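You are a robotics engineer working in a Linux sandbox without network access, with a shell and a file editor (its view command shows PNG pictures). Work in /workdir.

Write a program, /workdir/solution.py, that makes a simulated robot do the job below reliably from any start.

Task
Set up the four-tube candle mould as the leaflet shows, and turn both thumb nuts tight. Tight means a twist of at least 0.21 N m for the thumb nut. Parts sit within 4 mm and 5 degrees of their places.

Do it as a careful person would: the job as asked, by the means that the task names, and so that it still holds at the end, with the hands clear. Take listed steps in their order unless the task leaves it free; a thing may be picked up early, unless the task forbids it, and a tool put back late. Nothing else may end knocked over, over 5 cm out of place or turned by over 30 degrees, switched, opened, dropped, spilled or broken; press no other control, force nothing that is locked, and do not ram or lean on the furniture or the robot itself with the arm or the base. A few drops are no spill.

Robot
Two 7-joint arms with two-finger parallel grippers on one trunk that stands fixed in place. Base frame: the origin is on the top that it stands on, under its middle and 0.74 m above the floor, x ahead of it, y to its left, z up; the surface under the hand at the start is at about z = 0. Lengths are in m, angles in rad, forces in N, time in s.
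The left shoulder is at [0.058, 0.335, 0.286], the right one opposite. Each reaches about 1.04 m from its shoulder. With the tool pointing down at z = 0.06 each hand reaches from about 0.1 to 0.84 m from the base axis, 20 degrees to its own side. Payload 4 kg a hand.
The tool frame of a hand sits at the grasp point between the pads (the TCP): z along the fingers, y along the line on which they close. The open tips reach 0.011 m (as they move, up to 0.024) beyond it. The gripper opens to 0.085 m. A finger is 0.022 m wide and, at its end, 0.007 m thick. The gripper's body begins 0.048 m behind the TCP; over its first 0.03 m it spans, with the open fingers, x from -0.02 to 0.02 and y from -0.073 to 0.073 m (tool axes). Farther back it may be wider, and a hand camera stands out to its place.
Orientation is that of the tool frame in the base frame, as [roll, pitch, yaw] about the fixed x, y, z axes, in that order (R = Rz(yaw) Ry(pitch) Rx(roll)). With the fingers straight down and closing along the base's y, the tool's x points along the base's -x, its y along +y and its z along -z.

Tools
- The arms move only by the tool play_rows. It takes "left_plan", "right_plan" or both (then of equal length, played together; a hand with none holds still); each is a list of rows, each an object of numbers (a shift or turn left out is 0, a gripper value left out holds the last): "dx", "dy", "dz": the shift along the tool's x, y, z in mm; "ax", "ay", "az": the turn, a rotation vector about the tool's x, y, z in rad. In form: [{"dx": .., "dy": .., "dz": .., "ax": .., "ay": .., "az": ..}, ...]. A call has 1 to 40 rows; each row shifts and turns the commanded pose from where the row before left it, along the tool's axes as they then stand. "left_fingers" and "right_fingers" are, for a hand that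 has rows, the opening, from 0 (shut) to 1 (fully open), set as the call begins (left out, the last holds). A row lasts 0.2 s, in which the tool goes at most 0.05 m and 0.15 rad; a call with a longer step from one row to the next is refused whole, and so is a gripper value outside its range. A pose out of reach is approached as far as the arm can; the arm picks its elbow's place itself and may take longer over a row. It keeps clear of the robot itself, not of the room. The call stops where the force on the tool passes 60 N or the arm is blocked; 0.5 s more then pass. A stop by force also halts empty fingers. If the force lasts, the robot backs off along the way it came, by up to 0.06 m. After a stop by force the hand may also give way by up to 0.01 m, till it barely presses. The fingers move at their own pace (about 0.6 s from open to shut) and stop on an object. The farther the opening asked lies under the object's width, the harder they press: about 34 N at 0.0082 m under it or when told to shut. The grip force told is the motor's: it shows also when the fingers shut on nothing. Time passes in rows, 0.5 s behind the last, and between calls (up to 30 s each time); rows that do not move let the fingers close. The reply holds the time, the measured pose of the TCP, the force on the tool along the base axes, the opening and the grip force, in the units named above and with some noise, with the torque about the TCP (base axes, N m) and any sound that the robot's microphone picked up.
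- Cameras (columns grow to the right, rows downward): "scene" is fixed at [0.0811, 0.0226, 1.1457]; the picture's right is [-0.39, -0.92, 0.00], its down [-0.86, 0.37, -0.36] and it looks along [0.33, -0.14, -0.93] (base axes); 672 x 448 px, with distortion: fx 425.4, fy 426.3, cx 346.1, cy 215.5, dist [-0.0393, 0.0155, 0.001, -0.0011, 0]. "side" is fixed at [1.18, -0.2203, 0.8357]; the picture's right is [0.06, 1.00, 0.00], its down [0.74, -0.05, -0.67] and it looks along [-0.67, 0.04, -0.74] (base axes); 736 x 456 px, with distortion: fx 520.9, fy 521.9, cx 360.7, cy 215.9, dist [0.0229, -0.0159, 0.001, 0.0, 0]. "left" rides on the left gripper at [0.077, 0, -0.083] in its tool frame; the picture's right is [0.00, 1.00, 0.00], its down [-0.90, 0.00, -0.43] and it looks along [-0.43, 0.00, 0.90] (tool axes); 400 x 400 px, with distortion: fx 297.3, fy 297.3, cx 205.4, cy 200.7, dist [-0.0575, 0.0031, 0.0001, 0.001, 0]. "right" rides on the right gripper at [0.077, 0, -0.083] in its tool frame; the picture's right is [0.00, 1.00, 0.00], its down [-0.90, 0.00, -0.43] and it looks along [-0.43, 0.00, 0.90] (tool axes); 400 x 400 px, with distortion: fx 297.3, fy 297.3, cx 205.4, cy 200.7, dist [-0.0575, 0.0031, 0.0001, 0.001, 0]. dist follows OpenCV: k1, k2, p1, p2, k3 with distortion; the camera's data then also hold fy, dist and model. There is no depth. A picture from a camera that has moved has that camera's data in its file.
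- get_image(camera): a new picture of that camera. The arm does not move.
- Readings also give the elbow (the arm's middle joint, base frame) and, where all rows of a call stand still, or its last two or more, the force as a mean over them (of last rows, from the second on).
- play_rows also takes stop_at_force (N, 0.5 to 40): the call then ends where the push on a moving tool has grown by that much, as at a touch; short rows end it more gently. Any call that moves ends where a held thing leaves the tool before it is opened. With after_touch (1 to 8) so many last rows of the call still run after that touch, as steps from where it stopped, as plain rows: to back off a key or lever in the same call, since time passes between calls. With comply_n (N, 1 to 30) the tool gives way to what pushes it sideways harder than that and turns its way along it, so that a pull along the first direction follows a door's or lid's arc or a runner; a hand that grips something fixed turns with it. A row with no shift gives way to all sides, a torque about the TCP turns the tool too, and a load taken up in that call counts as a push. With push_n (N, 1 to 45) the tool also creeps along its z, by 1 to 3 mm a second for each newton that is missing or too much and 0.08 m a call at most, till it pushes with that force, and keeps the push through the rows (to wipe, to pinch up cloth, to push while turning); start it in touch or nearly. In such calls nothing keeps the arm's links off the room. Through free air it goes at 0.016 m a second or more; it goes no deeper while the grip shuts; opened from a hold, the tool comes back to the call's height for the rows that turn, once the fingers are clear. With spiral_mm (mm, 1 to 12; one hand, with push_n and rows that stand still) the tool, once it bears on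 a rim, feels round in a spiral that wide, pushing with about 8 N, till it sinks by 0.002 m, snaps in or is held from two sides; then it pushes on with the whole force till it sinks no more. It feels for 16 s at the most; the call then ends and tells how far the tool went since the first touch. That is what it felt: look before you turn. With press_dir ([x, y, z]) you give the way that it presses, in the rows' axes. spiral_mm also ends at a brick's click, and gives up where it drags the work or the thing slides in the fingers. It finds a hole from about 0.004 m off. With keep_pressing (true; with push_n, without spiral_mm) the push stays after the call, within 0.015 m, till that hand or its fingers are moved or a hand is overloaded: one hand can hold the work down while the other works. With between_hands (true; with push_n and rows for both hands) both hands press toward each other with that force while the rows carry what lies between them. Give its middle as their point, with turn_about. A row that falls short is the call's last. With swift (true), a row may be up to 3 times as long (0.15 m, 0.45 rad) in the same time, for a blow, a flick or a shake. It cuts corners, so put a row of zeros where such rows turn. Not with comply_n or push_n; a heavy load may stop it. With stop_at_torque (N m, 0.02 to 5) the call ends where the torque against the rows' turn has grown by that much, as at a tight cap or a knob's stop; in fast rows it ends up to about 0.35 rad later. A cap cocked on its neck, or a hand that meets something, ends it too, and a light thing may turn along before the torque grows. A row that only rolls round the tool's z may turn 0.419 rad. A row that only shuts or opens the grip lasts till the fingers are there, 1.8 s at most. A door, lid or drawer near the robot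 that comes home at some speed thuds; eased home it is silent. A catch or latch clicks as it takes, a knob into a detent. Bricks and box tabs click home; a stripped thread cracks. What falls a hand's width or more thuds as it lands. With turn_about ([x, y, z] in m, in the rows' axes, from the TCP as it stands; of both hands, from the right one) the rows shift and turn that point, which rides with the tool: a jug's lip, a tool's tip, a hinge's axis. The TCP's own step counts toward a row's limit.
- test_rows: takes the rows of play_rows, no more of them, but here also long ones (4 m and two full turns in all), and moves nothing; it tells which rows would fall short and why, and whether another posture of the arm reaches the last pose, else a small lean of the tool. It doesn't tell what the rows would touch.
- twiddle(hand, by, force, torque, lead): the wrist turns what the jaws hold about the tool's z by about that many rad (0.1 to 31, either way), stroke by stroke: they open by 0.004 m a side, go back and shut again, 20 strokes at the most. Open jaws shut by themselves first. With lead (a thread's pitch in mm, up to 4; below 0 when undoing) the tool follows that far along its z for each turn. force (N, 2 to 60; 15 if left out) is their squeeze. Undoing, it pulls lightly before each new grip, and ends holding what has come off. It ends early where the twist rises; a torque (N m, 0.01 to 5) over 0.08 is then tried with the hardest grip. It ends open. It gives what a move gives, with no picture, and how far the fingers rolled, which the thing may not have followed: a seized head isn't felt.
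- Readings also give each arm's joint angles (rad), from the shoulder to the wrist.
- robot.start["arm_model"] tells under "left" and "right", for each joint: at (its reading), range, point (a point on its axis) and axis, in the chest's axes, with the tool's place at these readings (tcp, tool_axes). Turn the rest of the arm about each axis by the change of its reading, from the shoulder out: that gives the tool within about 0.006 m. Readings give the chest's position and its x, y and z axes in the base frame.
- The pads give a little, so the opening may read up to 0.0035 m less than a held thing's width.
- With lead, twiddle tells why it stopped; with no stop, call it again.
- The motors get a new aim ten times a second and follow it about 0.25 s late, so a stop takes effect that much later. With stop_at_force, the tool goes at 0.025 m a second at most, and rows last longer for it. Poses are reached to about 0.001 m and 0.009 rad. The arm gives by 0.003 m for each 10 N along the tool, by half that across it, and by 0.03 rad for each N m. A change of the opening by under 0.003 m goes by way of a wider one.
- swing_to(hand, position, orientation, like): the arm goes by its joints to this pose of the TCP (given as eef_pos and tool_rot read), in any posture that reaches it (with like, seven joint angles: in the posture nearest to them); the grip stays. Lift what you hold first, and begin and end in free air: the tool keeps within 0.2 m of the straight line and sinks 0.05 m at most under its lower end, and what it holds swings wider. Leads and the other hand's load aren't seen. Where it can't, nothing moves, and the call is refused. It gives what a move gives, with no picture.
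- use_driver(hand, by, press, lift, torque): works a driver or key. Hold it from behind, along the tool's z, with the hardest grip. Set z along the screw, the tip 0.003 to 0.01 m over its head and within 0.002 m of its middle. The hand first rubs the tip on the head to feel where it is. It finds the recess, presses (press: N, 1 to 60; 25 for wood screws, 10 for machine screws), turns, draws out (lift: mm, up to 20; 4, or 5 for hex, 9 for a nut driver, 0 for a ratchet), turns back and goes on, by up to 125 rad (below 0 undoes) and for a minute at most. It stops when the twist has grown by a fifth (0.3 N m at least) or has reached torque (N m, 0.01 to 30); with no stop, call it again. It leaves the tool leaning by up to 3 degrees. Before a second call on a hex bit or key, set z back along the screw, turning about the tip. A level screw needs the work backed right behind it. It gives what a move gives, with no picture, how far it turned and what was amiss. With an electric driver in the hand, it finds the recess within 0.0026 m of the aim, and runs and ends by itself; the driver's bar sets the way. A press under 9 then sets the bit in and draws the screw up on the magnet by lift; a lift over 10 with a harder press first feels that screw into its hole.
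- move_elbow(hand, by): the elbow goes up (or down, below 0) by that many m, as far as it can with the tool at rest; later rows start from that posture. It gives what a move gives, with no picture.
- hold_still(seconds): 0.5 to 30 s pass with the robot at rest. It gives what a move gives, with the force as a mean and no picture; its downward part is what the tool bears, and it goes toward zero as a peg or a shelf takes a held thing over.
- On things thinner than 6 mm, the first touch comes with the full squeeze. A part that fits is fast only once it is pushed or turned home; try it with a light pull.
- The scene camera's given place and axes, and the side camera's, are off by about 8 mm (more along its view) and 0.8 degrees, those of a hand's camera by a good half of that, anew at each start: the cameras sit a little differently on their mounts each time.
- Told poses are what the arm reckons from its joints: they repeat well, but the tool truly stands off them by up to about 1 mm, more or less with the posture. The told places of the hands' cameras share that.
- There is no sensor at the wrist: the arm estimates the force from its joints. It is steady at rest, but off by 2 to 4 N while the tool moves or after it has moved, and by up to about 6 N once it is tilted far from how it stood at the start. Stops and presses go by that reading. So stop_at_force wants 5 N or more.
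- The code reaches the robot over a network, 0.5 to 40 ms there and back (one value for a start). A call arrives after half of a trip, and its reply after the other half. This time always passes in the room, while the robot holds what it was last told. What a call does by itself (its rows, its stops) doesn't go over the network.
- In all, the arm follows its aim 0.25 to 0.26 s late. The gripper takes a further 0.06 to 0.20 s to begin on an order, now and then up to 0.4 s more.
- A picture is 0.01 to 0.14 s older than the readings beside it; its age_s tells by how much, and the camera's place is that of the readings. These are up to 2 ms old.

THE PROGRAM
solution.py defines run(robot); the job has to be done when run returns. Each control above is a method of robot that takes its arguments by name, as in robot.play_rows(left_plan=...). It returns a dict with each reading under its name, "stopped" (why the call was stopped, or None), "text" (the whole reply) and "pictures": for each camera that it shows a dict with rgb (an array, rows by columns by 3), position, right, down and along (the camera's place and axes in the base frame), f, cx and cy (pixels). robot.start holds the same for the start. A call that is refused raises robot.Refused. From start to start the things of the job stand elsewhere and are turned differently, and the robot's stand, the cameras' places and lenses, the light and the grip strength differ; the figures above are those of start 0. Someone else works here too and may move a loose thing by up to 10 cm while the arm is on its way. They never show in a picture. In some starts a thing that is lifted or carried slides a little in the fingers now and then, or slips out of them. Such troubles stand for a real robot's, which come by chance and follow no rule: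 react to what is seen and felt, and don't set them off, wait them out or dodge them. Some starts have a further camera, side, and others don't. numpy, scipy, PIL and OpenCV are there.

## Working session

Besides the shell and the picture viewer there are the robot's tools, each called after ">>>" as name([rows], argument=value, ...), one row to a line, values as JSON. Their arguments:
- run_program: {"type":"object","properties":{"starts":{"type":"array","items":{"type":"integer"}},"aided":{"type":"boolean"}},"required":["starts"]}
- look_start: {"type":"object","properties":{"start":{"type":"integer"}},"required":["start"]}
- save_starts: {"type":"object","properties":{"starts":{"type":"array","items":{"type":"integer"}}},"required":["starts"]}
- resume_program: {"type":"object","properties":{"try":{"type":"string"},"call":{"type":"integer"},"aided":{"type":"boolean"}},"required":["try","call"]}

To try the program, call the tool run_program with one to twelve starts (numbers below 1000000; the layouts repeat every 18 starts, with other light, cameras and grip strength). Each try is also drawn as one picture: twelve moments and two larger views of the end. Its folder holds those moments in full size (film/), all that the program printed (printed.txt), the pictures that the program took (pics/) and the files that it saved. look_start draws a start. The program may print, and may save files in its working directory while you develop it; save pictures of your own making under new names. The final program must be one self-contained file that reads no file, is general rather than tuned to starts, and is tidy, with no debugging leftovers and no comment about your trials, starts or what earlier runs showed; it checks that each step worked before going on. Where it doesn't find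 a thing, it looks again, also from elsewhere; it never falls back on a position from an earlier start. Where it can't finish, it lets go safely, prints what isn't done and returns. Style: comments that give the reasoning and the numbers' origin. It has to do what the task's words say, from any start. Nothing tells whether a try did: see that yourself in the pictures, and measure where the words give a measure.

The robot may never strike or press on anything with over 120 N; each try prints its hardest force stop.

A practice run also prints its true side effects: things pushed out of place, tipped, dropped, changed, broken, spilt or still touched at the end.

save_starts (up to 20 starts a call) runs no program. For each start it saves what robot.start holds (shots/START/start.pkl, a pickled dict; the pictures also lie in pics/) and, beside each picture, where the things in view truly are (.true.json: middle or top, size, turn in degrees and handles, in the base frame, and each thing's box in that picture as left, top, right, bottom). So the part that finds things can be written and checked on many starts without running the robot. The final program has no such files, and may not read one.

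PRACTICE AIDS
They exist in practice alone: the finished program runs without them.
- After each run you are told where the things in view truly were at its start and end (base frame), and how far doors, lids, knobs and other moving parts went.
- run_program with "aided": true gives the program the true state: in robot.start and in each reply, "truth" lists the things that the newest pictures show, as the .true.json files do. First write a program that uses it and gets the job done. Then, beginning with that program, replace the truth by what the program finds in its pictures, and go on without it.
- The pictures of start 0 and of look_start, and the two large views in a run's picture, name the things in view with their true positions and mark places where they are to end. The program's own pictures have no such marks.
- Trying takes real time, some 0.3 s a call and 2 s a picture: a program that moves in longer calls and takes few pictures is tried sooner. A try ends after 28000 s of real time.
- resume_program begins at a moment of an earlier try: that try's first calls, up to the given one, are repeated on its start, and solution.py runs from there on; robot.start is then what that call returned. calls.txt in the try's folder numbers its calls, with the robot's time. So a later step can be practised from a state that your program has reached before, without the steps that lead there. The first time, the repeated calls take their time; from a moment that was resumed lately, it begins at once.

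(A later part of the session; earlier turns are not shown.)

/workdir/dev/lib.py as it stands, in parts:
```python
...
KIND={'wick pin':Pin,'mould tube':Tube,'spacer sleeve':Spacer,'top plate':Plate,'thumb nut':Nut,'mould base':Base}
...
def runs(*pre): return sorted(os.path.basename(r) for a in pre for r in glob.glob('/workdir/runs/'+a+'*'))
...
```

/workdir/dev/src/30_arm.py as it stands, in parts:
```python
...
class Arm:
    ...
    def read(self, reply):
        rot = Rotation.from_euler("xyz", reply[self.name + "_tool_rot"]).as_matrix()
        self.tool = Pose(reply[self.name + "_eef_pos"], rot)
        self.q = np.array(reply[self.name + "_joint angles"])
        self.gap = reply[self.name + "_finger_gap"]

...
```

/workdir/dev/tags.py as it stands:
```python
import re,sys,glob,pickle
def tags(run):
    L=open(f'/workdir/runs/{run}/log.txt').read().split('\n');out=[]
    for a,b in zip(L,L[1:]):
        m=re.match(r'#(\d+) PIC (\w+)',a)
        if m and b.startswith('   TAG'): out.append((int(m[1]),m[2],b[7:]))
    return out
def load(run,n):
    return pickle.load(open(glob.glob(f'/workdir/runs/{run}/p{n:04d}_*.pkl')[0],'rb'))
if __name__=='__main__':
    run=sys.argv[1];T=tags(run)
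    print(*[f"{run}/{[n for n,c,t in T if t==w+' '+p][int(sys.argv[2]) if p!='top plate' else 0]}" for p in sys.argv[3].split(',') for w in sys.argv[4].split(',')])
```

>>> run_program(starts=[300,301,302,303,304,305,306,307,308,309,310,311], aided=true)

```text
start 300: the program ran to its end; ended at 1330 s after 600 calls; force stops 0; side effects: none; picture: runs/022_start300/film.png
truly, at the start (base frame, m): mould base middle [0.488, 0.0, 0.082], turned -137.0 degrees; wick pin middle [0.707, -0.12, 0.083], turned 148.0 degrees; mould tube middle [0.792, -0.173, 0.069], turned 148.0 degrees; wick pin middle [0.672, -0.177, 0.083], turned 148.0 degrees; mould tube middle [0.757, -0.229, 0.069], turned 148.0 degrees; wick pin middle [0.637, -0.233, 0.083], turned 148.0 degrees; mould tube middle [0.722, -0.285, 0.069], turned 148.0 degrees; wick pin middle [0.602, -0.289, 0.083], turned 148.0 degrees; mould tube middle [0.687, -0.341, 0.069], turned 148.0 degrees; top plate middle [0.311, 0.187, 0.03], turned -130.0 degrees; spacer sleeve middle [0.219, 0.232, 0.068], turned 140.0 degrees; spacer sleeve middle [0.173, 0.179, 0.068], turned 140.0 degrees; thumb nut middle [0.131, 0.084, 0.008], turned -90.0 degrees; thumb nut middle [0.35, 0.068, 0.008], turned -44.0 degrees; pan board middle [0.261, 0.229, 0.012], turned 140.0 degrees; mould leaflet middle [0.239, -0.173, 0.133], turned 137.0 degrees
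truly, at the end (base frame, m): mould base middle [0.488, 0.0, 0.082], turned -137.0 degrees; wick pin middle [0.446, -0.039, 0.081], turned 124.0 degrees; mould tube middle [0.446, -0.039, 0.083], turned 169.0 degrees; wick pin middle [0.529, 0.039, 0.081], turned -171.0 degrees; mould tube middle [0.474, -0.014, 0.083], turned -169.0 degrees; wick pin middle [0.502, 0.013, 0.081], turned -147.0 degrees; mould tube middle [0.529, 0.038, 0.083], turned -148.0 degrees; wick pin middle [0.474, -0.014, 0.081], turned -169.0 degrees; mould tube middle [0.501, 0.013, 0.083], turned -147.0 degrees; top plate middle [0.488, 0.0, 0.145], turned -137.0 degrees; spacer sleeve middle [0.573, 0.081, 0.077], turned 111.0 degrees; spacer sleeve middle [0.402, -0.081, 0.077], turned 138.0 degrees; thumb nut middle [0.402, -0.081, 0.149], turned -101.0 degrees; thumb nut middle [0.574, 0.081, 0.149], turned -91.0 degrees; tube board middle [0.706, -0.236, 0.012], turned 148.0 degrees
The mould is set up and both thumb nuts are tight.

start 301: the program ran to its end; ended at 1329 s after 554 calls; force stops 0; side effects: none; picture: runs/022_start301/film.png
truly, at the start (base frame, m): mould base middle [0.479, 0.008, 0.082], turned 111.0 degrees; wick pin middle [0.768, -0.155, 0.083], turned 136.0 degrees; mould tube middle [0.839, -0.225, 0.069], turned 136.0 degrees; wick pin middle [0.722, -0.202, 0.083], turned 136.0 degrees; mould tube middle [0.794, -0.272, 0.069], turned 136.0 degrees; wick pin middle [0.676, -0.25, 0.083], turned 136.0 degrees; mould tube middle [0.748, -0.319, 0.069], turned 136.0 degrees; wick pin middle [0.63, -0.297, 0.083], turned 136.0 degrees; mould tube middle [0.702, -0.367, 0.069], turned 136.0 degrees; top plate middle [0.31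, 0.197, 0.03], turned -137.0 degrees; spacer sleeve middle [0.223, 0.253, 0.068], turned 133.0 degrees; spacer sleeve middle [0.172, 0.204, 0.068], turned 133.0 degrees; thumb nut middle [0.121, 0.041, 0.008], turned -24.0 degrees; thumb nut middle [0.278, 0.407, 0.017], turned 95.0 degrees; mould leaflet middle [0.27, -0.206, 0.133], turned 134.0 degrees; pan board middle [0.265, 0.244, 0.012], turned 133.0 degrees
truly, at the end (base frame, m): mould base middle [0.479, 0.008, 0.082], turned 110.0 degrees; wick pin middle [0.486, -0.01, 0.081], turned -92.0 degrees; mould tube middle [0.485, -0.011, 0.083], turned 66.0 degrees; wick pin middle [0.459, 0.061, 0.081], turned -160.0 degrees; mould tube middle [0.459, 0.061, 0.083], turned -136.0 degrees; wick pin middle [0.472, 0.026, 0.081], turned -92.0 degrees; mould tube middle [0.472, 0.026, 0.083], turned -69.0 degrees; wick pin middle [0.499, -0.045, 0.081], turned 43.0 degrees; mould tube middle [0.498, -0.045, 0.083], turned 90.0 degrees; top plate middle [0.479, 0.008, 0.145], turned 111.0 degrees; spacer sleeve middle [0.521, -0.103, 0.077], turned 132.0 degrees; spacer sleeve middle [0.437, 0.118, 0.077], turned 109.0 degrees; thumb nut middle [0.52, -0.103, 0.149], turned -16.0 degrees; thumb nut middle [0.438, 0.118, 0.149], turned 160.0 degrees; tube board middle [0.742, -0.268, 0.012], turned 136.0 degrees
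The mould is set up and both thumb nuts are tight.

start 302: the program ran to its end; ended at 1385 s after 579 calls; force stops 0; side effects: none; picture: runs/022_start302/film.png
truly, at the start (base frame, m): mould base middle [0.448, -0.02, 0.082], turned 117.0 degrees; wick pin middle [0.741, -0.111, 0.083], turned 144.0 degrees; mould tube middle [0.822, -0.17, 0.069], turned 144.0 degrees; wick pin middle [0.703, -0.165, 0.083], turned 144.0 degrees; mould tube middle [0.784, -0.223, 0.069], turned 144.0 degrees; wick pin middle [0.664, -0.219, 0.083], turned 144.0 degrees; mould tube middle [0.745, -0.277, 0.069], turned 144.0 degrees; wick pin middle [0.625, -0.272, 0.083], turned 144.0 degrees; mould tube middle [0.707, -0.331, 0.069], turned 144.0 degrees; top plate middle [0.308, 0.207, 0.03], turned -139.0 degrees; spacer sleeve middle [0.224, 0.266, 0.068], turned 131.0 degrees; spacer sleeve middle [0.171, 0.221, 0.068], turned 131.0 degrees; thumb nut middle [0.626, 0.02, 0.008], turned -58.0 degrees; thumb nut middle [0.206, 0.309, 0.017], turned 6.0 degrees; mould leaflet middle [0.264, -0.225, 0.133], turned 141.0 degrees; pan board middle [0.266, 0.256, 0.012], turned 131.0 degrees
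truly, at the end (base frame, m): mould base middle [0.448, -0.02, 0.082], turned 117.0 degrees; wick pin middle [0.457, -0.037, 0.081], turned -76.0 degrees; mould tube middle [0.457, -0.037, 0.083], turned 80.0 degrees; wick pin middle [0.422, 0.031, 0.081], turned -171.0 degrees; mould tube middle [0.422, 0.031, 0.083], turned -122.0 degrees; wick pin middle [0.439, -0.003, 0.081], turned -79.0 degrees; mould tube middle [0.439, -0.003, 0.083], turned -77.0 degrees; wick pin middle [0.473, -0.071, 0.081], turned -57.0 degrees; mould tube middle [0.473, -0.071, 0.083], turned 103.0 degrees; top plate middle [0.448, -0.02, 0.145], turned 117.0 degrees; spacer sleeve middle [0.501, -0.126, 0.077], turned 135.0 degrees; spacer sleeve middle [0.395, 0.085, 0.077], turned 135.0 degrees; thumb nut middle [0.501, -0.126, 0.149], turned 92.0 degrees; thumb nut middle [0.395, 0.085, 0.149], turned -47.0 degrees; tube board middle [0.732, -0.227, 0.012], turned 144.0 degrees
Looking again: it is not clear how the thumb nut lies.
The mould is set up and both thumb nuts are tight.

start 303: the program ran to its end; ended at 1592 s after 694 calls; force stops 0; side effects: none; picture: runs/022_start303/film.png
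truly, at the start (base frame, m): mould base middle [0.435, -0.01, 0.082], turned -34.0 degrees; wick pin middle [0.717, -0.123, 0.083], turned 148.0 degrees; mould tube middle [0.802, -0.176, 0.069], turned 148.0 degrees; wick pin middle [0.683, -0.179, 0.083], turned 148.0 degrees; mould tube middle [0.767, -0.232, 0.069], turned 148.0 degrees; wick pin middle [0.648, -0.235, 0.083], turned 148.0 degrees; mould tube middle [0.733, -0.288, 0.069], turned 148.0 degrees; wick pin middle [0.613, -0.291, 0.083], turned 148.0 degrees; mould tube middle [0.698, -0.344, 0.069], turned 148.0 degrees; top plate middle [0.279, 0.176, 0.03], turned -138.0 degrees; spacer sleeve middle [0.193, 0.233, 0.068], turned 132.0 degrees; spacer sleeve middle [0.142, 0.185, 0.068], turned 132.0 degrees; thumb nut middle [0.473, 0.169, 0.008], turned 20.0 degrees; thumb nut middle [0.281, 0.416, 0.008], turned 52.0 degrees; mould leaflet middle [0.249, -0.194, 0.133], turned 138.0 degrees; pan board middle [0.236, 0.224, 0.012], turned 132.0 degrees
truly, at the end (base frame, m): mould base middle [0.435, -0.01, 0.082], turned -34.0 degrees; wick pin middle [0.419, 0.001, 0.081], turned -110.0 degrees; mould tube middle [0.419, 0.001, 0.083], turned -66.0 degrees; wick pin middle [0.389, 0.022, 0.081], turned -89.0 degrees; mould tube middle [0.389, 0.022, 0.083], turned -89.0 degrees; wick pin middle [0.452, -0.021, 0.081], turned -157.0 degrees; mould tube middle [0.452, -0.021, 0.083], turned -67.0 degrees; wick pin middle [0.482, -0.042, 0.081], turned 113.0 degrees; mould tube middle [0.482, -0.042, 0.083], turned 135.0 degrees; top plate middle [0.435, -0.01, 0.145], turned 146.0 degrees; spacer sleeve middle [0.533, -0.075, 0.077], turned -172.0 degrees; spacer sleeve middle [0.337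, 0.056, 0.077], turned 166.0 degrees; thumb nut middle [0.533, -0.076, 0.149], turned -56.0 degrees; thumb nut middle [0.338, 0.056, 0.149], turned 94.0 degrees; tube board middle [0.716, -0.239, 0.012], turned 148.0 degrees
Looking again: the top plate does not sit in its place.
Looking again: the thumb nut is not between the fingers.
The mould is set up and both thumb nuts are tight.

start 304: the program ran to its end; ended at 1377 s after 600 calls; force stops 0; side effects: none; picture: runs/022_start304/film.png
truly, at the start (base frame, m): mould base middle [0.518, -0.025, 0.082], turned 165.0 degrees; wick pin middle [0.781, -0.154, 0.083], turned 133.0 degrees; mould tube middle [0.848, -0.228, 0.069], turned 133.0 degrees; wick pin middle [0.732, -0.199, 0.083], turned 133.0 degrees; mould tube middle [0.8, -0.272, 0.069], turned 133.0 degrees; wick pin middle [0.684, -0.243, 0.083], turned 133.0 degrees; mould tube middle [0.751, -0.317, 0.069], turned 133.0 degrees; wick pin middle [0.635, -0.288, 0.083], turned 133.0 degrees; mould tube middle [0.703, -0.362, 0.069], turned 133.0 degrees; top plate middle [0.313, 0.202, 0.03], turned -139.0 degrees; spacer sleeve middle [0.228, 0.26, 0.068], turned 131.0 degrees; spacer sleeve middle [0.175, 0.214, 0.068], turned 131.0 degrees; thumb nut middle [0.19, 0.331, 0.017], turned -90.0 degrees; thumb nut middle [0.463, 0.197, 0.008], turned 121.0 degrees; stock carton middle [0.077, -0.789, 0.311], turned 136.0 degrees; pan board middle [0.27, 0.251, 0.012], turned 131.0 degrees
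truly, at the end (base frame, m): mould base middle [0.518, -0.025, 0.082], turned 165.0 degrees; wick pin middle [0.573, -0.04, 0.081], turned 93.0 degrees; mould tube middle [0.572, -0.04, 0.083], turned 118.0 degrees; wick pin middle [0.5, -0.02, 0.081], turned 119.0 degrees; mould tube middle [0.5, -0.02, 0.083], turned 119.0 degrees; wick pin middle [0.463, -0.01, 0.081], turned 118.0 degrees; mould tube middle [0.462, -0.01, 0.083], turned 145.0 degrees; wick pin middle [0.536, -0.03, 0.081], turned 119.0 degrees; mould tube middle [0.536, -0.03, 0.083], turned 140.0 degrees; top plate middle [0.518, -0.025, 0.145], turned 165.0 degrees; spacer sleeve middle [0.632, -0.057, 0.077], turned 30.0 degrees; spacer sleeve middle [0.405, 0.006, 0.077], turned -107.0 degrees; thumb nut middle [0.405, 0.006, 0.149], turned -51.0 degrees; thumb nut middle [0.632, -0.056, 0.149], turned -52.0 degrees; tube board middle [0.748, -0.265, 0.012], turned 133.0 degrees; mould leaflet middle [0.3, -0.228, 0.133], turned 133.0 degrees
Looking again: the tube is not between the fingers.
The mould is set up and both thumb nuts are tight.

start 305: the program ran to its end; ended at 1575 s after 699 calls; force stops 0; side effects: none; picture: runs/022_start305/film.png
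truly, at the start (base frame, m): mould base middle [0.478, 0.0, 0.082], turned 15.0 degrees; wick pin middle [0.748, -0.136, 0.083], turned 128.0 degrees; mould tube middle [0.81, -0.215, 0.069], turned 128.0 degrees; wick pin middle [0.696, -0.177, 0.083], turned 128.0 degrees; mould tube middle [0.758, -0.256, 0.069], turned 128.0 degrees; wick pin middle [0.644, -0.218, 0.083], turned 128.0 degrees; mould tube middle [0.706, -0.296, 0.069], turned 128.0 degrees; wick pin middle [0.592, -0.258, 0.083], turned 128.0 degrees; mould tube middle [0.654, -0.337, 0.069], turned 128.0 degrees; top plate middle [0.315, 0.165, 0.03], turned -131.0 degrees; spacer sleeve middle [0.223, 0.212, 0.068], turned 139.0 degrees; spacer sleeve middle [0.177, 0.159, 0.068], turned 139.0 degrees; thumb nut middle [0.359, 0.355, 0.008], turned 11.0 degrees; thumb nut middle [0.094, 0.187, 0.017], turned -48.0 degrees; mould leaflet middle [0.318, -0.242, 0.133], turned 134.0 degrees; pan board middle [0.266, 0.207, 0.012], turned 139.0 degrees
truly, at the end (base frame, m): mould base middle [0.479, 0.0, 0.082], turned 15.0 degrees; wick pin middle [0.533, 0.016, 0.081], turned 145.0 degrees; mould tube middle [0.533, 0.016, 0.083], turned -159.0 degrees; wick pin middle [0.461, -0.005, 0.081], turned -79.0 degrees; mould tube middle [0.496, 0.005, 0.083], turned -9.0 degrees; wick pin middle [0.423, -0.015, 0.081], turned 166.0 degrees; mould tube middle [0.423, -0.015, 0.083], turned 121.0 degrees; wick pin middle [0.497, 0.005, 0.081], turned 10.0 degrees; mould tube middle [0.461, -0.005, 0.083], turned -37.0 degrees; top plate middle [0.479, 0.001, 0.145], turned -165.0 degrees; spacer sleeve middle [0.592, 0.031, 0.077], turned 87.0 degrees; spacer sleeve middle [0.365, -0.031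, 0.077], turned 61.0 degrees; thumb nut middle [0.592, 0.032, 0.149], turned 94.0 degrees; thumb nut middle [0.365, -0.031, 0.149], turned -29.0 degrees; tube board middle [0.707, -0.245, 0.012], turned 128.0 degrees; mould leaflet middle [0.318, -0.242, 0.133], turned 134.0 degrees
Looking again: the tube is not between the fingers.
The mould is set up and both thumb nuts are tight.

start 306: the program ran to its end; ended at 1389 s after 629 calls; force stops 0; side effects: none; picture: runs/022_start306/film.png
truly, at the start (base frame, m): mould base middle [0.501, 0.004, 0.082], turned 31.0 degrees; wick pin middle [0.762, -0.145, 0.083], turned 131.0 degrees; mould tube middle [0.827, -0.22, 0.069], turned 131.0 degrees; wick pin middle [0.712, -0.188, 0.083], turned 131.0 degrees; mould tube middle [0.777, -0.263, 0.069], turned 131.0 degrees; wick pin middle [0.662, -0.231, 0.083], turned 131.0 degrees; mould tube middle [0.727, -0.306, 0.069], turned 131.0 degrees; wick pin middle [0.612, -0.274, 0.083], turned 131.0 degrees; mould tube middle [0.677, -0.349, 0.069], turned 131.0 degrees; top plate middle [0.284, 0.18, 0.03], turned -144.0 degrees; spacer sleeve middle [0.206, 0.247, 0.068], turned 126.0 degrees; spacer sleeve middle [0.149, 0.206, 0.068], turned 126.0 degrees; thumb nut middle [0.33, 0.315, 0.017], turned 170.0 degrees; thumb nut middle [0.502, 0.174, 0.008], turned 146.0 degrees; stock carton middle [0.077, -0.789, 0.311], turned 136.0 degrees; pan board middle [0.246, 0.233, 0.012], turned 126.0 degrees
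truly, at the end (base frame, m): mould base middle [0.502, 0.004, 0.082], turned 31.0 degrees; wick pin middle [0.518, 0.013, 0.081], turned 136.0 degrees; mould tube middle [0.518, 0.013, 0.083], turned 162.0 degrees; wick pin middle [0.485, -0.006, 0.081], turned -87.0 degrees; mould tube middle [0.452, -0.025, 0.083], turned 117.0 degrees; wick pin middle [0.452, -0.025, 0.081], turned 94.0 degrees; mould tube middle [0.485, -0.006, 0.083], turned -148.0 degrees; wick pin middle [0.551, 0.034, 0.081], turned -136.0 degrees; mould tube middle [0.55, 0.033, 0.083], turned -176.0 degrees; top plate middle [0.502, 0.004, 0.145], turned -149.0 degrees; spacer sleeve middle [0.603, 0.064, 0.077], turned 89.0 degrees; spacer sleeve middle [0.4, -0.056, 0.077], turned -142.0 degrees; thumb nut middle [0.603, 0.064, 0.149], turned 152.0 degrees; thumb nut middle [0.4, -0.056, 0.149], turned -48.0 degrees; tube board middle [0.726, -0.255, 0.012], turned 131.0 degrees; mould leaflet middle [0.294, -0.239, 0.133], turned 143.0 degrees
Looking again: the wick pin is not between the fingers.
Looking again: the wick pin is not between the fingers.
The mould is set up and both thumb nuts are tight.

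start 307: the program ran to its end; ended at 1445 s after 647 calls; force stops 0; side effects: none; picture: runs/022_start307/film.png
truly, at the start (base frame, m): mould base middle [0.552, -0.086, 0.082], turned -119.0 degrees; wick pin middle [0.731, -0.129, 0.083], turned 143.0 degrees; mould tube middle [0.811, -0.189, 0.069], turned 143.0 degrees; wick pin middle [0.692, -0.182, 0.083], turned 143.0 degrees; mould tube middle [0.772, -0.242, 0.069], turned 143.0 degrees; wick pin middle [0.652, -0.235, 0.083], turned 143.0 degrees; mould tube middle [0.733, -0.295, 0.069], turned 143.0 degrees; wick pin middle [0.613, -0.288, 0.083], turned 143.0 degrees; mould tube middle [0.693, -0.348, 0.069], turned 143.0 degrees; top plate middle [0.361, 0.105, 0.03], turned -147.0 degrees; spacer sleeve middle [0.286, 0.175, 0.068], turned 123.0 degrees; spacer sleeve middle [0.227, 0.136, 0.068], turned 123.0 degrees; thumb nut middle [0.345, 0.254, 0.017], turned -131.0 degrees; thumb nut middle [0.207, 0.335, 0.008], turned -157.0 degrees; mould leaflet middle [0.264, -0.216, 0.133], turned 131.0 degrees; pan board middle [0.326, 0.159, 0.012], turned 123.0 degrees
truly, at the end (base frame, m): mould base middle [0.552, -0.087, 0.082], turned -119.0 degrees; wick pin middle [0.524, -0.137, 0.081], turned 46.0 degrees; mould tube middle [0.524, -0.137, 0.083], turned 47.0 degrees; wick pin middle [0.58, -0.037, 0.081], turned 178.0 degrees; mould tube middle [0.58, -0.037, 0.083], turned -179.0 degrees; wick pin middle [0.562, -0.071, 0.081], turned 134.0 degrees; mould tube middle [0.562, -0.071, 0.083], turned -111.0 degrees; wick pin middle [0.543, -0.104, 0.081], turned -49.0 degrees; mould tube middle [0.543, -0.104, 0.083], turned 46.0 degrees; top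 plate middle [0.552, -0.087, 0.145], turned -119.0 degrees; spacer sleeve middle [0.495, -0.19, 0.077], turned 94.0 degrees; spacer sleeve middle [0.61, 0.017, 0.077], turned 5.0 degrees; thumb nut middle [0.495, -0.19, 0.149], turned 13.0 degrees; thumb nut middle [0.61, 0.016, 0.149], turned 52.0 degrees; tube board middle [0.72, -0.245, 0.012], turned 143.0 degrees
Looking again: the wick pin is not between the fingers.
Looking again: the thumb nut is not between the fingers.
The mould is set up and both thumb nuts are tight.

start 308: the program ran to its end; ended at 2760 s after 1634 calls; force stops 0; side effects: none; picture: runs/022_start308/film.png
truly, at the start (base frame, m): mould base middle [0.447, 0.003, 0.082], turned -136.0 degrees; wick pin middle [0.771, -0.138, 0.083], turned 135.0 degrees; mould tube middle [0.842, -0.208, 0.069], turned 135.0 degrees; wick pin middle [0.724, -0.184, 0.083], turned 135.0 degrees; mould tube middle [0.795, -0.255, 0.069], turned 135.0 degrees; wick pin middle [0.678, -0.231, 0.083], turned 135.0 degrees; mould tube middle [0.748, -0.302, 0.069], turned 135.0 degrees; wick pin middle [0.631, -0.278, 0.083], turned 135.0 degrees; mould tube middle [0.702, -0.348, 0.069], turned 135.0 degrees; top plate middle [0.297, 0.191, 0.03], turned -133.0 degrees; spacer sleeve middle [0.207, 0.241, 0.068], turned 137.0 degrees; spacer sleeve middle [0.159, 0.19, 0.068], turned 137.0 degrees; thumb nut middle [0.252, 0.021, 0.008], turned 173.0 degrees; thumb nut middle [0.499, 0.194, 0.008], turned -3.0 degrees; mould leaflet middle [0.215, -0.18, 0.133], turned 133.0 degrees; pan board middle [0.25, 0.236, 0.012], turned 137.0 degrees
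truly, at the end (base frame, m): mould base middle [0.448, 0.001, 0.082], turned -136.0 degrees; wick pin middle [0.436, -0.013, 0.081], turned -91.0 degrees; mould tube middle [0.436, -0.012, 0.083], turned 22.0 degrees; wick pin middle [0.462, 0.014, 0.081], turned 48.0 degrees; mould tube middle [0.462, 0.013, 0.083], turned 180.0 degrees; wick pin middle [0.408, -0.04, 0.081], turned 67.0 degrees; mould tube middle [0.408, -0.04, 0.083], turned -136.0 degrees; wick pin middle [0.489, 0.04, 0.081], turned 179.0 degrees; mould tube middle [0.489, 0.039, 0.083], turned -158.0 degrees; top plate middle [0.449, 0.0, 0.145], turned -136.0 degrees; spacer sleeve middle [0.532, 0.083, 0.077], turned 92.0 degrees; spacer sleeve middle [0.364, -0.081, 0.077], turned -132.0 degrees; thumb nut middle [0.533, 0.083, 0.149], turned 64.0 degrees; thumb nut middle [0.364, -0.082, 0.149], turned 151.0 degrees; tube board middle [0.743, -0.25, 0.012], turned 135.0 degrees
Looking again: the wick pin is not between the fingers.
Looking again: the tube does not sit in its place.
Looking again: the tube does not go into its place.
Looking again: the tube does not go into its place.
Looking again: the tube does not go into its place.
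Looking again: the tube does not sit in its place.
Looking again: the spacer sleeve does not go into its place.
Looking again: the spacer sleeve cannot be taken as it lies.
Looking again: the top plate does not go into its place.
Looking again: the top plate does not go into its place.
Looking again: the top plate does not go into its place.
Looking again: the top plate does not sit in its place.
Looking again: it is not clear how the thumb nut lies.
The mould is set up and both thumb nuts are tight.

start 309: the program ran to its end; ended at 869 s after 486 calls; force stops 0; side effects: mould tube on the floor; picture: runs/022_start309/film.png
truly, at the start (base frame, m): mould base middle [0.481, -0.025, 0.082], turned 48.0 degrees; wick pin middle [0.702, -0.112, 0.083], turned 150.0 degrees; mould tube middle [0.788, -0.162, 0.069], turned 150.0 degrees; wick pin middle [0.669, -0.169, 0.083], turned 150.0 degrees; mould tube middle [0.755, -0.219, 0.069], turned 150.0 degrees; wick pin middle [0.635, -0.226, 0.083], turned 150.0 degrees; mould tube middle [0.721, -0.276, 0.069], turned 150.0 degrees; wick pin middle [0.602, -0.282, 0.083], turned 150.0 degrees; mould tube middle [0.688, -0.333, 0.069], turned 150.0 degrees; top plate middle [0.299, 0.169, 0.03], turned -133.0 degrees; spacer sleeve middle [0.209, 0.22, 0.068], turned 137.0 degrees; spacer sleeve middle [0.161, 0.169, 0.068], turned 137.0 degrees; thumb nut middle [0.143, 0.249, 0.017], turned -139.0 degrees; thumb nut middle [0.41, 0.324, 0.008], turned 70.0 degrees; pan board middle [0.252, 0.214, 0.012], turned 137.0 degrees; stock carton middle [0.077, -0.789, 0.311], turned 136.0 degrees
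truly, at the end (base frame, m): mould base middle [0.481, -0.025, 0.082], turned 48.0 degrees; wick pin middle [0.469, -0.039, 0.081], turned 153.0 degrees; mould tube middle [0.468, -0.039, 0.083], turned -162.0 degrees; wick pin middle [0.444, -0.068, 0.081], turned 130.0 degrees; mould tube middle [0.443, -0.069, 0.083], turned -139.0 degrees; wick pin middle [0.52, 0.017, 0.081], turned -141.0 degrees; wick pin middle [0.494, -0.012, 0.081], turned -162.0 degrees; mould tube middle [0.52, 0.017, 0.083], turned 72.0 degrees; top plate middle [0.299, 0.169, 0.03], turned -133.0 degrees; spacer sleeve middle [0.209, 0.22, 0.068], turned 137.0 degrees; spacer sleeve middle [0.161, 0.169, 0.068], turned 137.0 degrees; thumb nut middle [0.143, 0.249, 0.017], turned -139.0 degrees; thumb nut middle [0.41, 0.324, 0.008], turned 70.0 degrees; tube board middle [0.704, -0.228, 0.012], turned 150.0 degrees; mould leaflet middle [0.294, -0.245, 0.133], turned 140.0 degrees
Looking again: the tube is not between the fingers.
Trying once more: no tube is to be seen.
Stopped: no tube is to be seen.
Not done: 1 x tube not in place, 2 x spacer sleeve not in place, 1 x top plate not in place, 2 x thumb nut not in place, 2 x thumb nut not tight.

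start 310: the program ran to its end; ended at 1325 s after 570 calls; force stops 0; side effects: none; picture: runs/022_start310/film.png
truly, at the start (base frame, m): mould base middle [0.402, -0.057, 0.082], turned -41.0 degrees; wick pin middle [0.76, -0.132, 0.083], turned 137.0 degrees; mould tube middle [0.833, -0.2, 0.069], turned 137.0 degrees; wick pin middle [0.715, -0.18, 0.083], turned 137.0 degrees; mould tube middle [0.788, -0.248, 0.069], turned 137.0 degrees; wick pin middle [0.67, -0.228, 0.083], turned 137.0 degrees; mould tube middle [0.743, -0.296, 0.069], turned 137.0 degrees; wick pin middle [0.625, -0.277, 0.083], turned 137.0 degrees; mould tube middle [0.698, -0.345, 0.069], turned 137.0 degrees; top plate middle [0.332, 0.189, 0.03], turned -134.0 degrees; spacer sleeve middle [0.243, 0.24, 0.068], turned 136.0 degrees; spacer sleeve middle [0.194, 0.19, 0.068], turned 136.0 degrees; thumb nut middle [0.252, 0.362, 0.017], turned -144.0 degrees; thumb nut middle [0.233, 0.17, 0.017], turned -56.0 degrees; mould leaflet middle [0.225, -0.174, 0.133], turned 145.0 degrees; pan board middle [0.285, 0.234, 0.012], turned 136.0 degrees
truly, at the end (base frame, m): mould base middle [0.402, -0.057, 0.082], turned -41.0 degrees; wick pin middle [0.445, -0.095, 0.081], turned 71.0 degrees; mould tube middle [0.445, -0.095, 0.083], turned 95.0 degrees; wick pin middle [0.417, -0.07, 0.081], turned 120.0 degrees; mould tube middle [0.417, -0.07, 0.083], turned 95.0 degrees; wick pin middle [0.388, -0.044, 0.081], turned 29.0 degrees; mould tube middle [0.387, -0.044, 0.083], turned 118.0 degrees; wick pin middle [0.36, -0.019, 0.081], turned -176.0 degrees; mould tube middle [0.36, -0.019, 0.083], turned -39.0 degrees; top plate middle [0.402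, -0.057, 0.145], turned 139.0 degrees; spacer sleeve middle [0.313, 0.02, 0.077], turned 26.0 degrees; spacer sleeve middle [0.49, -0.135, 0.077], turned -153.0 degrees; thumb nut middle [0.313, 0.021, 0.149], turned -117.0 degrees; thumb nut middle [0.491, -0.135, 0.149], turned -143.0 degrees; tube board middle [0.736, -0.245, 0.012], turned 137.0 degrees
The mould is set up and both thumb nuts are tight.

start 311: the program ran to its end; ended at 1554 s after 663 calls; force stops 0; side effects: none; picture: runs/022_start311/film.png
truly, at the start (base frame, m): mould base middle [0.475, -0.006, 0.082], turned 89.0 degrees; wick pin middle [0.73, -0.1, 0.083], turned 140.0 degrees; mould tube middle [0.807, -0.164, 0.069], turned 140.0 degrees; wick pin middle [0.688, -0.151, 0.083], turned 140.0 degrees; mould tube middle [0.765, -0.215, 0.069], turned 140.0 degrees; wick pin middle [0.646, -0.202, 0.083], turned 140.0 degrees; mould tube middle [0.722, -0.266, 0.069], turned 140.0 degrees; wick pin middle [0.603, -0.252, 0.083], turned 140.0 degrees; mould tube middle [0.68, -0.316, 0.069], turned 140.0 degrees; top plate middle [0.307, 0.146, 0.03], turned -135.0 degrees; spacer sleeve middle [0.219, 0.199, 0.068], turned 135.0 degrees; spacer sleeve middle [0.17, 0.15, 0.068], turned 135.0 degrees; thumb nut middle [0.244, 0.329, 0.017], turned 99.0 degrees; thumb nut middle [0.296, 0.076, 0.017], turned -4.0 degrees; mould leaflet middle [0.243, -0.196, 0.133], turned 141.0 degrees; tube board middle [0.713, -0.215, 0.012], turned 140.0 degrees
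truly, at the end (base frame, m): mould base middle [0.475, -0.006, 0.082], turned 89.0 degrees; wick pin middle [0.475, -0.025, 0.081], turned -109.0 degrees; mould tube middle [0.475, -0.026, 0.083], turned 49.0 degrees; wick pin middle [0.475, 0.051, 0.081], turned -178.0 degrees; mould tube middle [0.475, 0.05, 0.083], turned -154.0 degrees; wick pin middle [0.475, 0.013, 0.081], turned -177.0 degrees; mould tube middle [0.475, 0.012, 0.083], turned -156.0 degrees; wick pin middle [0.473, -0.063, 0.081], turned 138.0 degrees; mould tube middle [0.473, -0.064, 0.083], turned 72.0 degrees; top plate middle [0.475, -0.006, 0.145], turned -91.0 degrees; spacer sleeve middle [0.472, -0.123, 0.077], turned 156.0 degrees; spacer sleeve middle [0.476, 0.112, 0.077], turned 89.0 degrees; thumb nut middle [0.477, 0.112, 0.149], turned 59.0 degrees; thumb nut middle [0.472, -0.124, 0.149], turned -80.0 degrees; tube board middle [0.713, -0.215, 0.012], turned 140.0 degrees
Looking again: the thumb nut is not between the fingers.
The mould is set up and both thumb nuts are tight.
```

```bash
cd /workdir/dev; cat > t44.py <<'EOF'
from lib import *
for run in runs(*sys.argv[1:]):
    C=pickle.load(open(f'../runs/{run}/calls.pkl','rb'));T=[c[2]['truth'] for c in C if c[1]=='get_image'][-2];L=open(f'../runs/{run}/log.txt').read()
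    print(run[9:],'maxtilt',max(t['tilt'] for t in T if t['name'] in KIND),sum(t['name']=='thumb nut' for t in T),'hand-overs',L.count('>> hand_over'),'refused',L.count('REFUSED'),'rolled',[round(c[2]['fingers rolled'],1) for c in C if c[1]=='twiddle'])
EOF
python3 t44.py 022; grep "<< calibrate" ../runs/022_start308/log.txt | cut -c1-150; awk '/^#/{n=substr($1,2)} />> (hand_over|insert)/{print n,$2,$3,$4} /TROUBLE (fetch|insert|hand_over|examine|inspect|plan)/{print n,"!!",$3}' ../runs/022_start308/log.txt | tr '\n' ';'
```

```text
300 maxtilt 0 2 hand-overs 0 refused 0 rolled [15.0, 15.0, 7.9, 15.0, 15.0, 8.2, 3.0, 0.3, 0.4]
301 maxtilt 0 2 hand-overs 0 refused 0 rolled [15.0, 15.0, 7.9, 15.0, 15.0, 9.8, 0.0, 1.2]
302 maxtilt 0 2 hand-overs 0 refused 1 rolled [15.0, 15.0, 7.9, 15.0, 15.0, 8.7, 0.0, 0.3]
303 maxtilt 0 2 hand-overs 0 refused 0 rolled [15.0, 15.0, 8.1, 15.0, 15.0, 7.9, 3.0, 3.0, 3.0, 3.0, 3.0, 0.9, 1.9]
304 maxtilt 0 2 hand-overs 0 refused 0 rolled [15.0, 15.0, 8.1, 15.0, 15.0, 7.9, 3.0, 0.0, 1.0]
305 maxtilt 180 2 hand-overs 2 refused 0 rolled [15.0, 15.0, 7.9, 15.0, 15.0, 7.6, 0.0, 0.3]
306 maxtilt 0 2 hand-overs 0 refused 0 rolled [15.0, 15.0, 7.9, 15.0, 15.0, 8.0, 0.0, 0.3]
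307 maxtilt 0 2 hand-overs 0 refused 0 rolled [15.0, 15.0, 7.9, 15.0, 15.0, 7.9, 0.4, 0.4]
308 maxtilt 0 2 hand-overs 1 refused 0 rolled [15.0, 15.0, 7.9, 15.0, 15.0, 7.5, 0.0, 0.3]
309 maxtilt 0 2 hand-overs 1 refused 1 rolled []
310 maxtilt 0 2 hand-overs 0 refused 0 rolled [15.0, 15.0, 8.2, 15.0, 15.0, 7.9, 0.0, 0.0]
311 maxtilt 0 2 hand-overs 0 refused 0 rolled [15.0, 15.0, 7.9, 15.0, 15.0, 7.7, 3.0, 3.0, 3.0, 3.0, 0.0, 3.0, 0.4]
<< calibrate cpu 0.8 (array([  1.7,   0.3,  -2.9, -14.4,  13.6,  -0.7]), 'err [ 0.2 -1.1  0. ] ttilt 0.0 dyaw -0.53', '')
<< calibrate cpu 0.9 (array([ -6. ,  -0.7,   3.4, -11.5,  -6.9,   2.8]), 'err [ 1.9 -1.1  0. ] ttilt 0.0 dyaw -0.38', '')
51 insert right wick;79 insert right wick;80 !! insert;105 insert right wick;133 insert right wick;192 hand_over wick pin;202 insert left wick;231 insert right tube;248 !! inspect;266 insert right tube;294 insert right tube;357 !! insert;398 insert right tube;461 !! insert;495 insert left tube;558 !! insert;584 insert left tube;613 insert right tube;630 !! inspect;669 insert right spacer;697 insert right spacer;759 !! insert;774 !! plan;792 insert right spacer;820 insert right top;882 !! insert;914 insert right top;976 !! insert;1120 insert right top;1182 !! insert;1324 insert right top;1345 !! inspect;1363 insert right top;1407 !! examine;1442 insert right thumb;1500 insert left thumb;
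```

View /workdir/runs/022_start309/film.png

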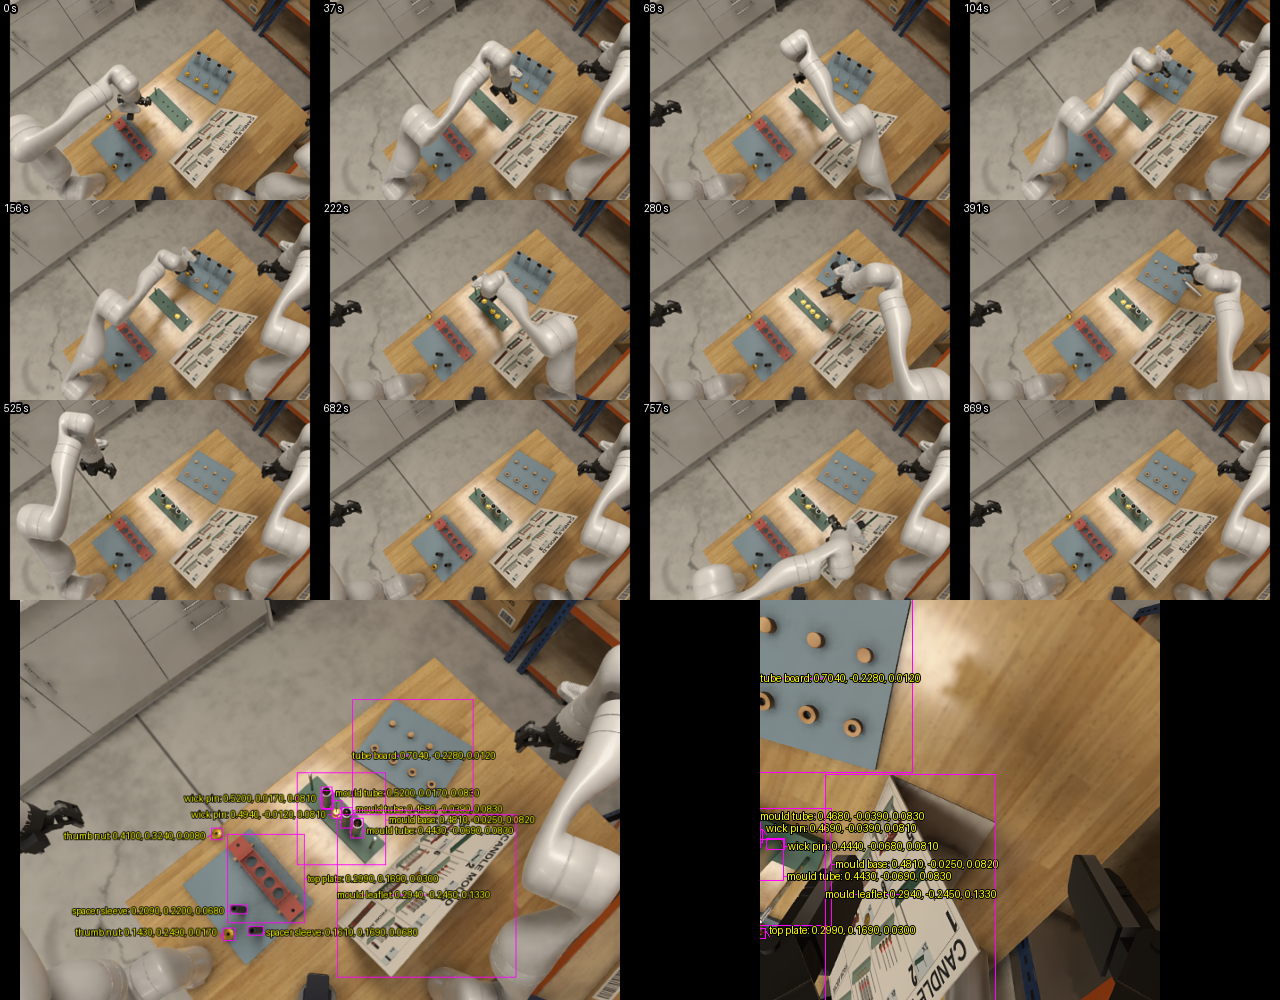

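```bash
cd /workdir/dev && grep -h -B3 "TROUBLE \(fetch\|insert\) the .* not between" ../runs/022*/log.txt | grep "^#" | grep -e "g 0.0" -e "left the" | sed -e 's/  */ /g; s/ r \[.*//' | cut -c1-80; ./sg 022_start308 231 312 135 | grep -e FIT -e "sf:" -e TROUBLE | grep -v "FIT fetch" | cut -c1-140 | sed 's/FIT //; s/mould base//' | head -40; grep -h "<< calibrate" ../runs/022*/log.txt | sed "s/.*'err//; s/ttilt 0.0//; s/', '')//" | tr -s ' ' | tr '\n' ';'
```

```text
#454 [777] play_ l {'n': 5} p [284.3 407.1 47.8]
#196 [366] swing r {} p [ 662.1 -135. 295.6]
#108 [209] play_ r {'n': 7} p [ 608.8 -273.9 324.3]
#134 [250] swing r {} p [585.6 -78.8 313.5]
#143 [249] play_ r {'n': 7} p [ 609. -288.2 321. ]
#433 [742] swing l {} p [440.2 -4.9 187.9]
#80 [167] swing r {} p [ 676.7 -143.4 322.1]
#225 [384] play_ r {'n': 7} p [ 718.4 -276. 300.9]
#419 [710] swing l {} p [432.9 177. 236.8]
 refit_held tube q 0.87 at [748.7 -302.6 195.4] d [-0. -0. 0.4] tilt 0.1 err [0.7 -0.7 1.4] ttilt 0.0
 refit_held tube q 0.91 at [748. -302.8 194.9] d [-0.7 -0.2 0.] tilt 0.1 err [-0. -0.9 0.9] ttilt 0.0
 track_base  q 0.93 at [448.9 1.7 -0.] d [1.8 -0.1 -0.] tilt 0.0 err [1.9 -1.3 -0.] ttilt 0.0 dyaw -0.40
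 refit_held tube q 0.81 at [406.1 -36.9 195.2] d [-0. 0. 0.1] tilt 0.2 err [0.3 -0.9 0.2] ttilt 0.0
 refit_held tube q 0.85 at [406. -37. 195.1] d [-0.1 -0.1 0.] tilt 0.2 err [0.2 -1. 0.1] ttilt 0.0
#236 [437] r {sf: 7, n: 31} p [407.9 -41.3 152.3] g 26.5 30.1
 track_base  q 0.95 at [447.7 2.1 0.] d [-1.3 0.4 0.] tilt 0.0 err [0.7 -0.9 0.] ttilt 0.0 dyaw -0.20
 refit_held tube q 0.87 at [407.4 -39. 46.3] d [0. 0. 0.] tilt 0.3 err [-0.2 -1. 0.2] ttilt 0.0
 refit_held tube q 0.86 at [407.5 -38.9 46.2] d [0. 0. 0.] tilt 0.3 err [-0.2 -1. 0.2] ttilt 0.0
#239 [440] r {sf: 7, n: 8} p [406.8 -40.7 129.5] g 26.5 30.5 STOP
 track_base  q 0.93 at [449.4 1.9 -0.] d [1.7 -0.2 -0.] tilt 0.0 err [2.4 -1.1 -0.] ttilt 0.0 dyaw -0.44
!! TROUBLE inspect the tube does not sit in its place
!! TROUBLE install the tube does not sit in its place
 track_base  q 0.89 at [448.9 1.5 0.] d [-0.6 -0.4 0.] tilt 0.0 err [1.9 -1.5 0.] ttilt 0.0 dyaw -0.47
#262 [478] r {sf: 7, n: 10} p [698.9 -347.4 116.3] g 44.8 0.1
 refit_held tube q 0.78 at [701.8 -348.7 195.7] d [0. 0. 0.7] tilt 0.1 err [-0.1 -0.7 2.7] ttilt 0.0
 refit_held tube q 0.73 at [701.4 -348.4 195.] d [-0.5 0.2 0.] tilt 0.1 err [-0.6 -0.5 2.] ttilt 0.0
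 track_base  q 0.97 at [448.6 1.1 -0.] d [-0.2 -0.4 -0.] tilt 0.0 err [1.6 -1.9 -0.] ttilt 0.0 dyaw -0.38
 refit_held tube q 0.82 at [490.4 41.6 194.7] d [-0. 0. -0.] tilt 0.1 err [0.3 -0.5 1.7] ttilt 0.0
 refit_held tube q 0.80 at [490.4 41.7 194.7] d [-0.1 0.1 0.] tilt 0.1 err [0.2 -0.4 1.7] ttilt 0.0
#271 [494] r {sf: 7, n: 30} p [487.1 38.2 150.6] g 27.2 31.0
 track_base  q 0.90 at [447.9 2.1 0.] d [-0.7 1. 0.] tilt 0.0 err [0.9 -0.9 0.] ttilt 0.0 dyaw -0.16
 refit_held tube q 0.65 at [489.4 40.8 44.] d [0. -0. -0.8] tilt 0.1 err [0.4 -0.3 1.] ttilt 0.0
 refit_held tube q 0.57 at [489.3 42.2 44.8] d [-0.1 1.4 -0.] tilt 0.1 err [0.2 1.1 1.8] ttilt 0.0
#274 [497] r {sf: 7, n: 8} p [486.7 38.8 130.8] g 27.2 31.0 STOP
 track_base  q 0.90 at [449.1 1.9 -0.] d [1.2 -0.3 -0.] tilt 0.0 err [2.1 -1.1 -0.] ttilt 0.0 dyaw -0.46
#290 [521] r {sf: 7, n: 11} p [835.9 -208.9 113.2] g 44.5 0.0
 refit_held tube q 0.93 at [821.9 -211.9 193.8] d [0. -0. -0.2] tilt 0.1 err [-1.1 0. -0.2] ttilt 0.0
 refit_held tube q 0.94 at [822. -212.1 194.] d [0.1 -0.2 -0.] tilt 0.1 err [-1. -0.2 -0.] ttilt 0.0
 track_base  q 0.95 at [448.6 1.9 -0.] d [-0.4 0. -0.] tilt 0.0 err [1.6 -1.1 -0.] ttilt 0.0 dyaw -0.31
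 refit_held tube q 0.98 at [407.8 -37.7 194.9] d [-0. 0. 0.] tilt 0.3 err [-0. -0.9 -1.1] ttilt 1.0
 refit_held tube q 0.98 at [407.7 -37.6 194.9] d [-0.1 0. -0.] tilt 0.3 err [-0.1 -0.8 -1.1] ttilt 1.0
#299 [535] r {sf: 7, n: 30} p [404.6 -40.8 246.5] g 26.5 31.1 STOP
 track_base  q 0.95 at [448.4 2.3 0.] d [-0.3 0.4 0.] tilt 0.0 err [1.4 -0.7 0.] ttilt 0.0 dyaw -0.37
 refit_held tube q 0.98 at [408.4 -37.2 151.3] d [-0. -0. 0.] tilt 0.3 err [0.2 -0.5 -0.7] ttilt 0.0
 refit_held tube q 0.98 at [408.3 -37.2 151.2] d [-0. -0. -0.] tilt 0.3 err [0.2 -0.5 -0.8] ttilt 0.0
#303 [538] r {sf: 7, n: 29} p [402.9 -41. 246.7] g 26.5 31.2 STOP
 track_base  q 0.95 at [447.6 2. -0.] d [-0.7 -0.3 -0.] tilt 0.0 err [0.6 -1. -0.] ttilt 0.0 dyaw -0.29
 refit_held tube q 0.99 at [405.4 -38.2 149.2] d [0. -0. -0.9] tilt 0.4 err [-0.2 -1.1 -1.8] ttilt 1.0
 refit_held tube q 0.98 at [405.7 -37.9 150.2] d [0.3 0.2 -0.] tilt 0.4 err [0.1 -0.8 -0.8] ttilt 1.0
 [-0.6 0.5 0. ] dyaw 0.21; [-0.8 0. 0. ] dyaw 0.35; [-0.2 -0.5 -0. ] dyaw -0.56; [ 0.1 -0.2 0. ] dyaw -0.49; [-0.3 0.1 0. ] dyaw -0.51; [-0.9 0.5 0. ] dyaw -0.31; [-0.1 0.2 0. ] dyaw -0.21; [ 0.7 -0.9 0. ] dyaw -0.39; [ 0.4 -0.2 0. ] dyaw -0.16; [-0.1 -0.9 0. ] dyaw -0.36; [1.6 0.2 0. ] dyaw 0.37; [-0.1 0.8 0. ] dyaw 0.38; [0.9 0.8 0. ] dyaw -0.42; [ 1.8 -0.3 0. ] dyaw -0.30; [ 0.1 -0.3 0. ] dyaw -0.23; [ 0.3 -0.8 0. ] dyaw -0.28; [ 0.2 -1.1 0. ] dyaw -0.53; [ 1.9 -1.1 0. ] dyaw -0.38; [ 0.7 -0.3 0. ] dyaw 0.38; [ 0.2 -0.5 0. ] dyaw 0.50; [ 0.9 -0. 0. ] dyaw -0.17; [0.8 0.4 0. ] dyaw -0.26; [-0.3 0.5 0. ] dyaw -0.05; [-0.4 -0.2 0. ] dyaw 0.03;
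```

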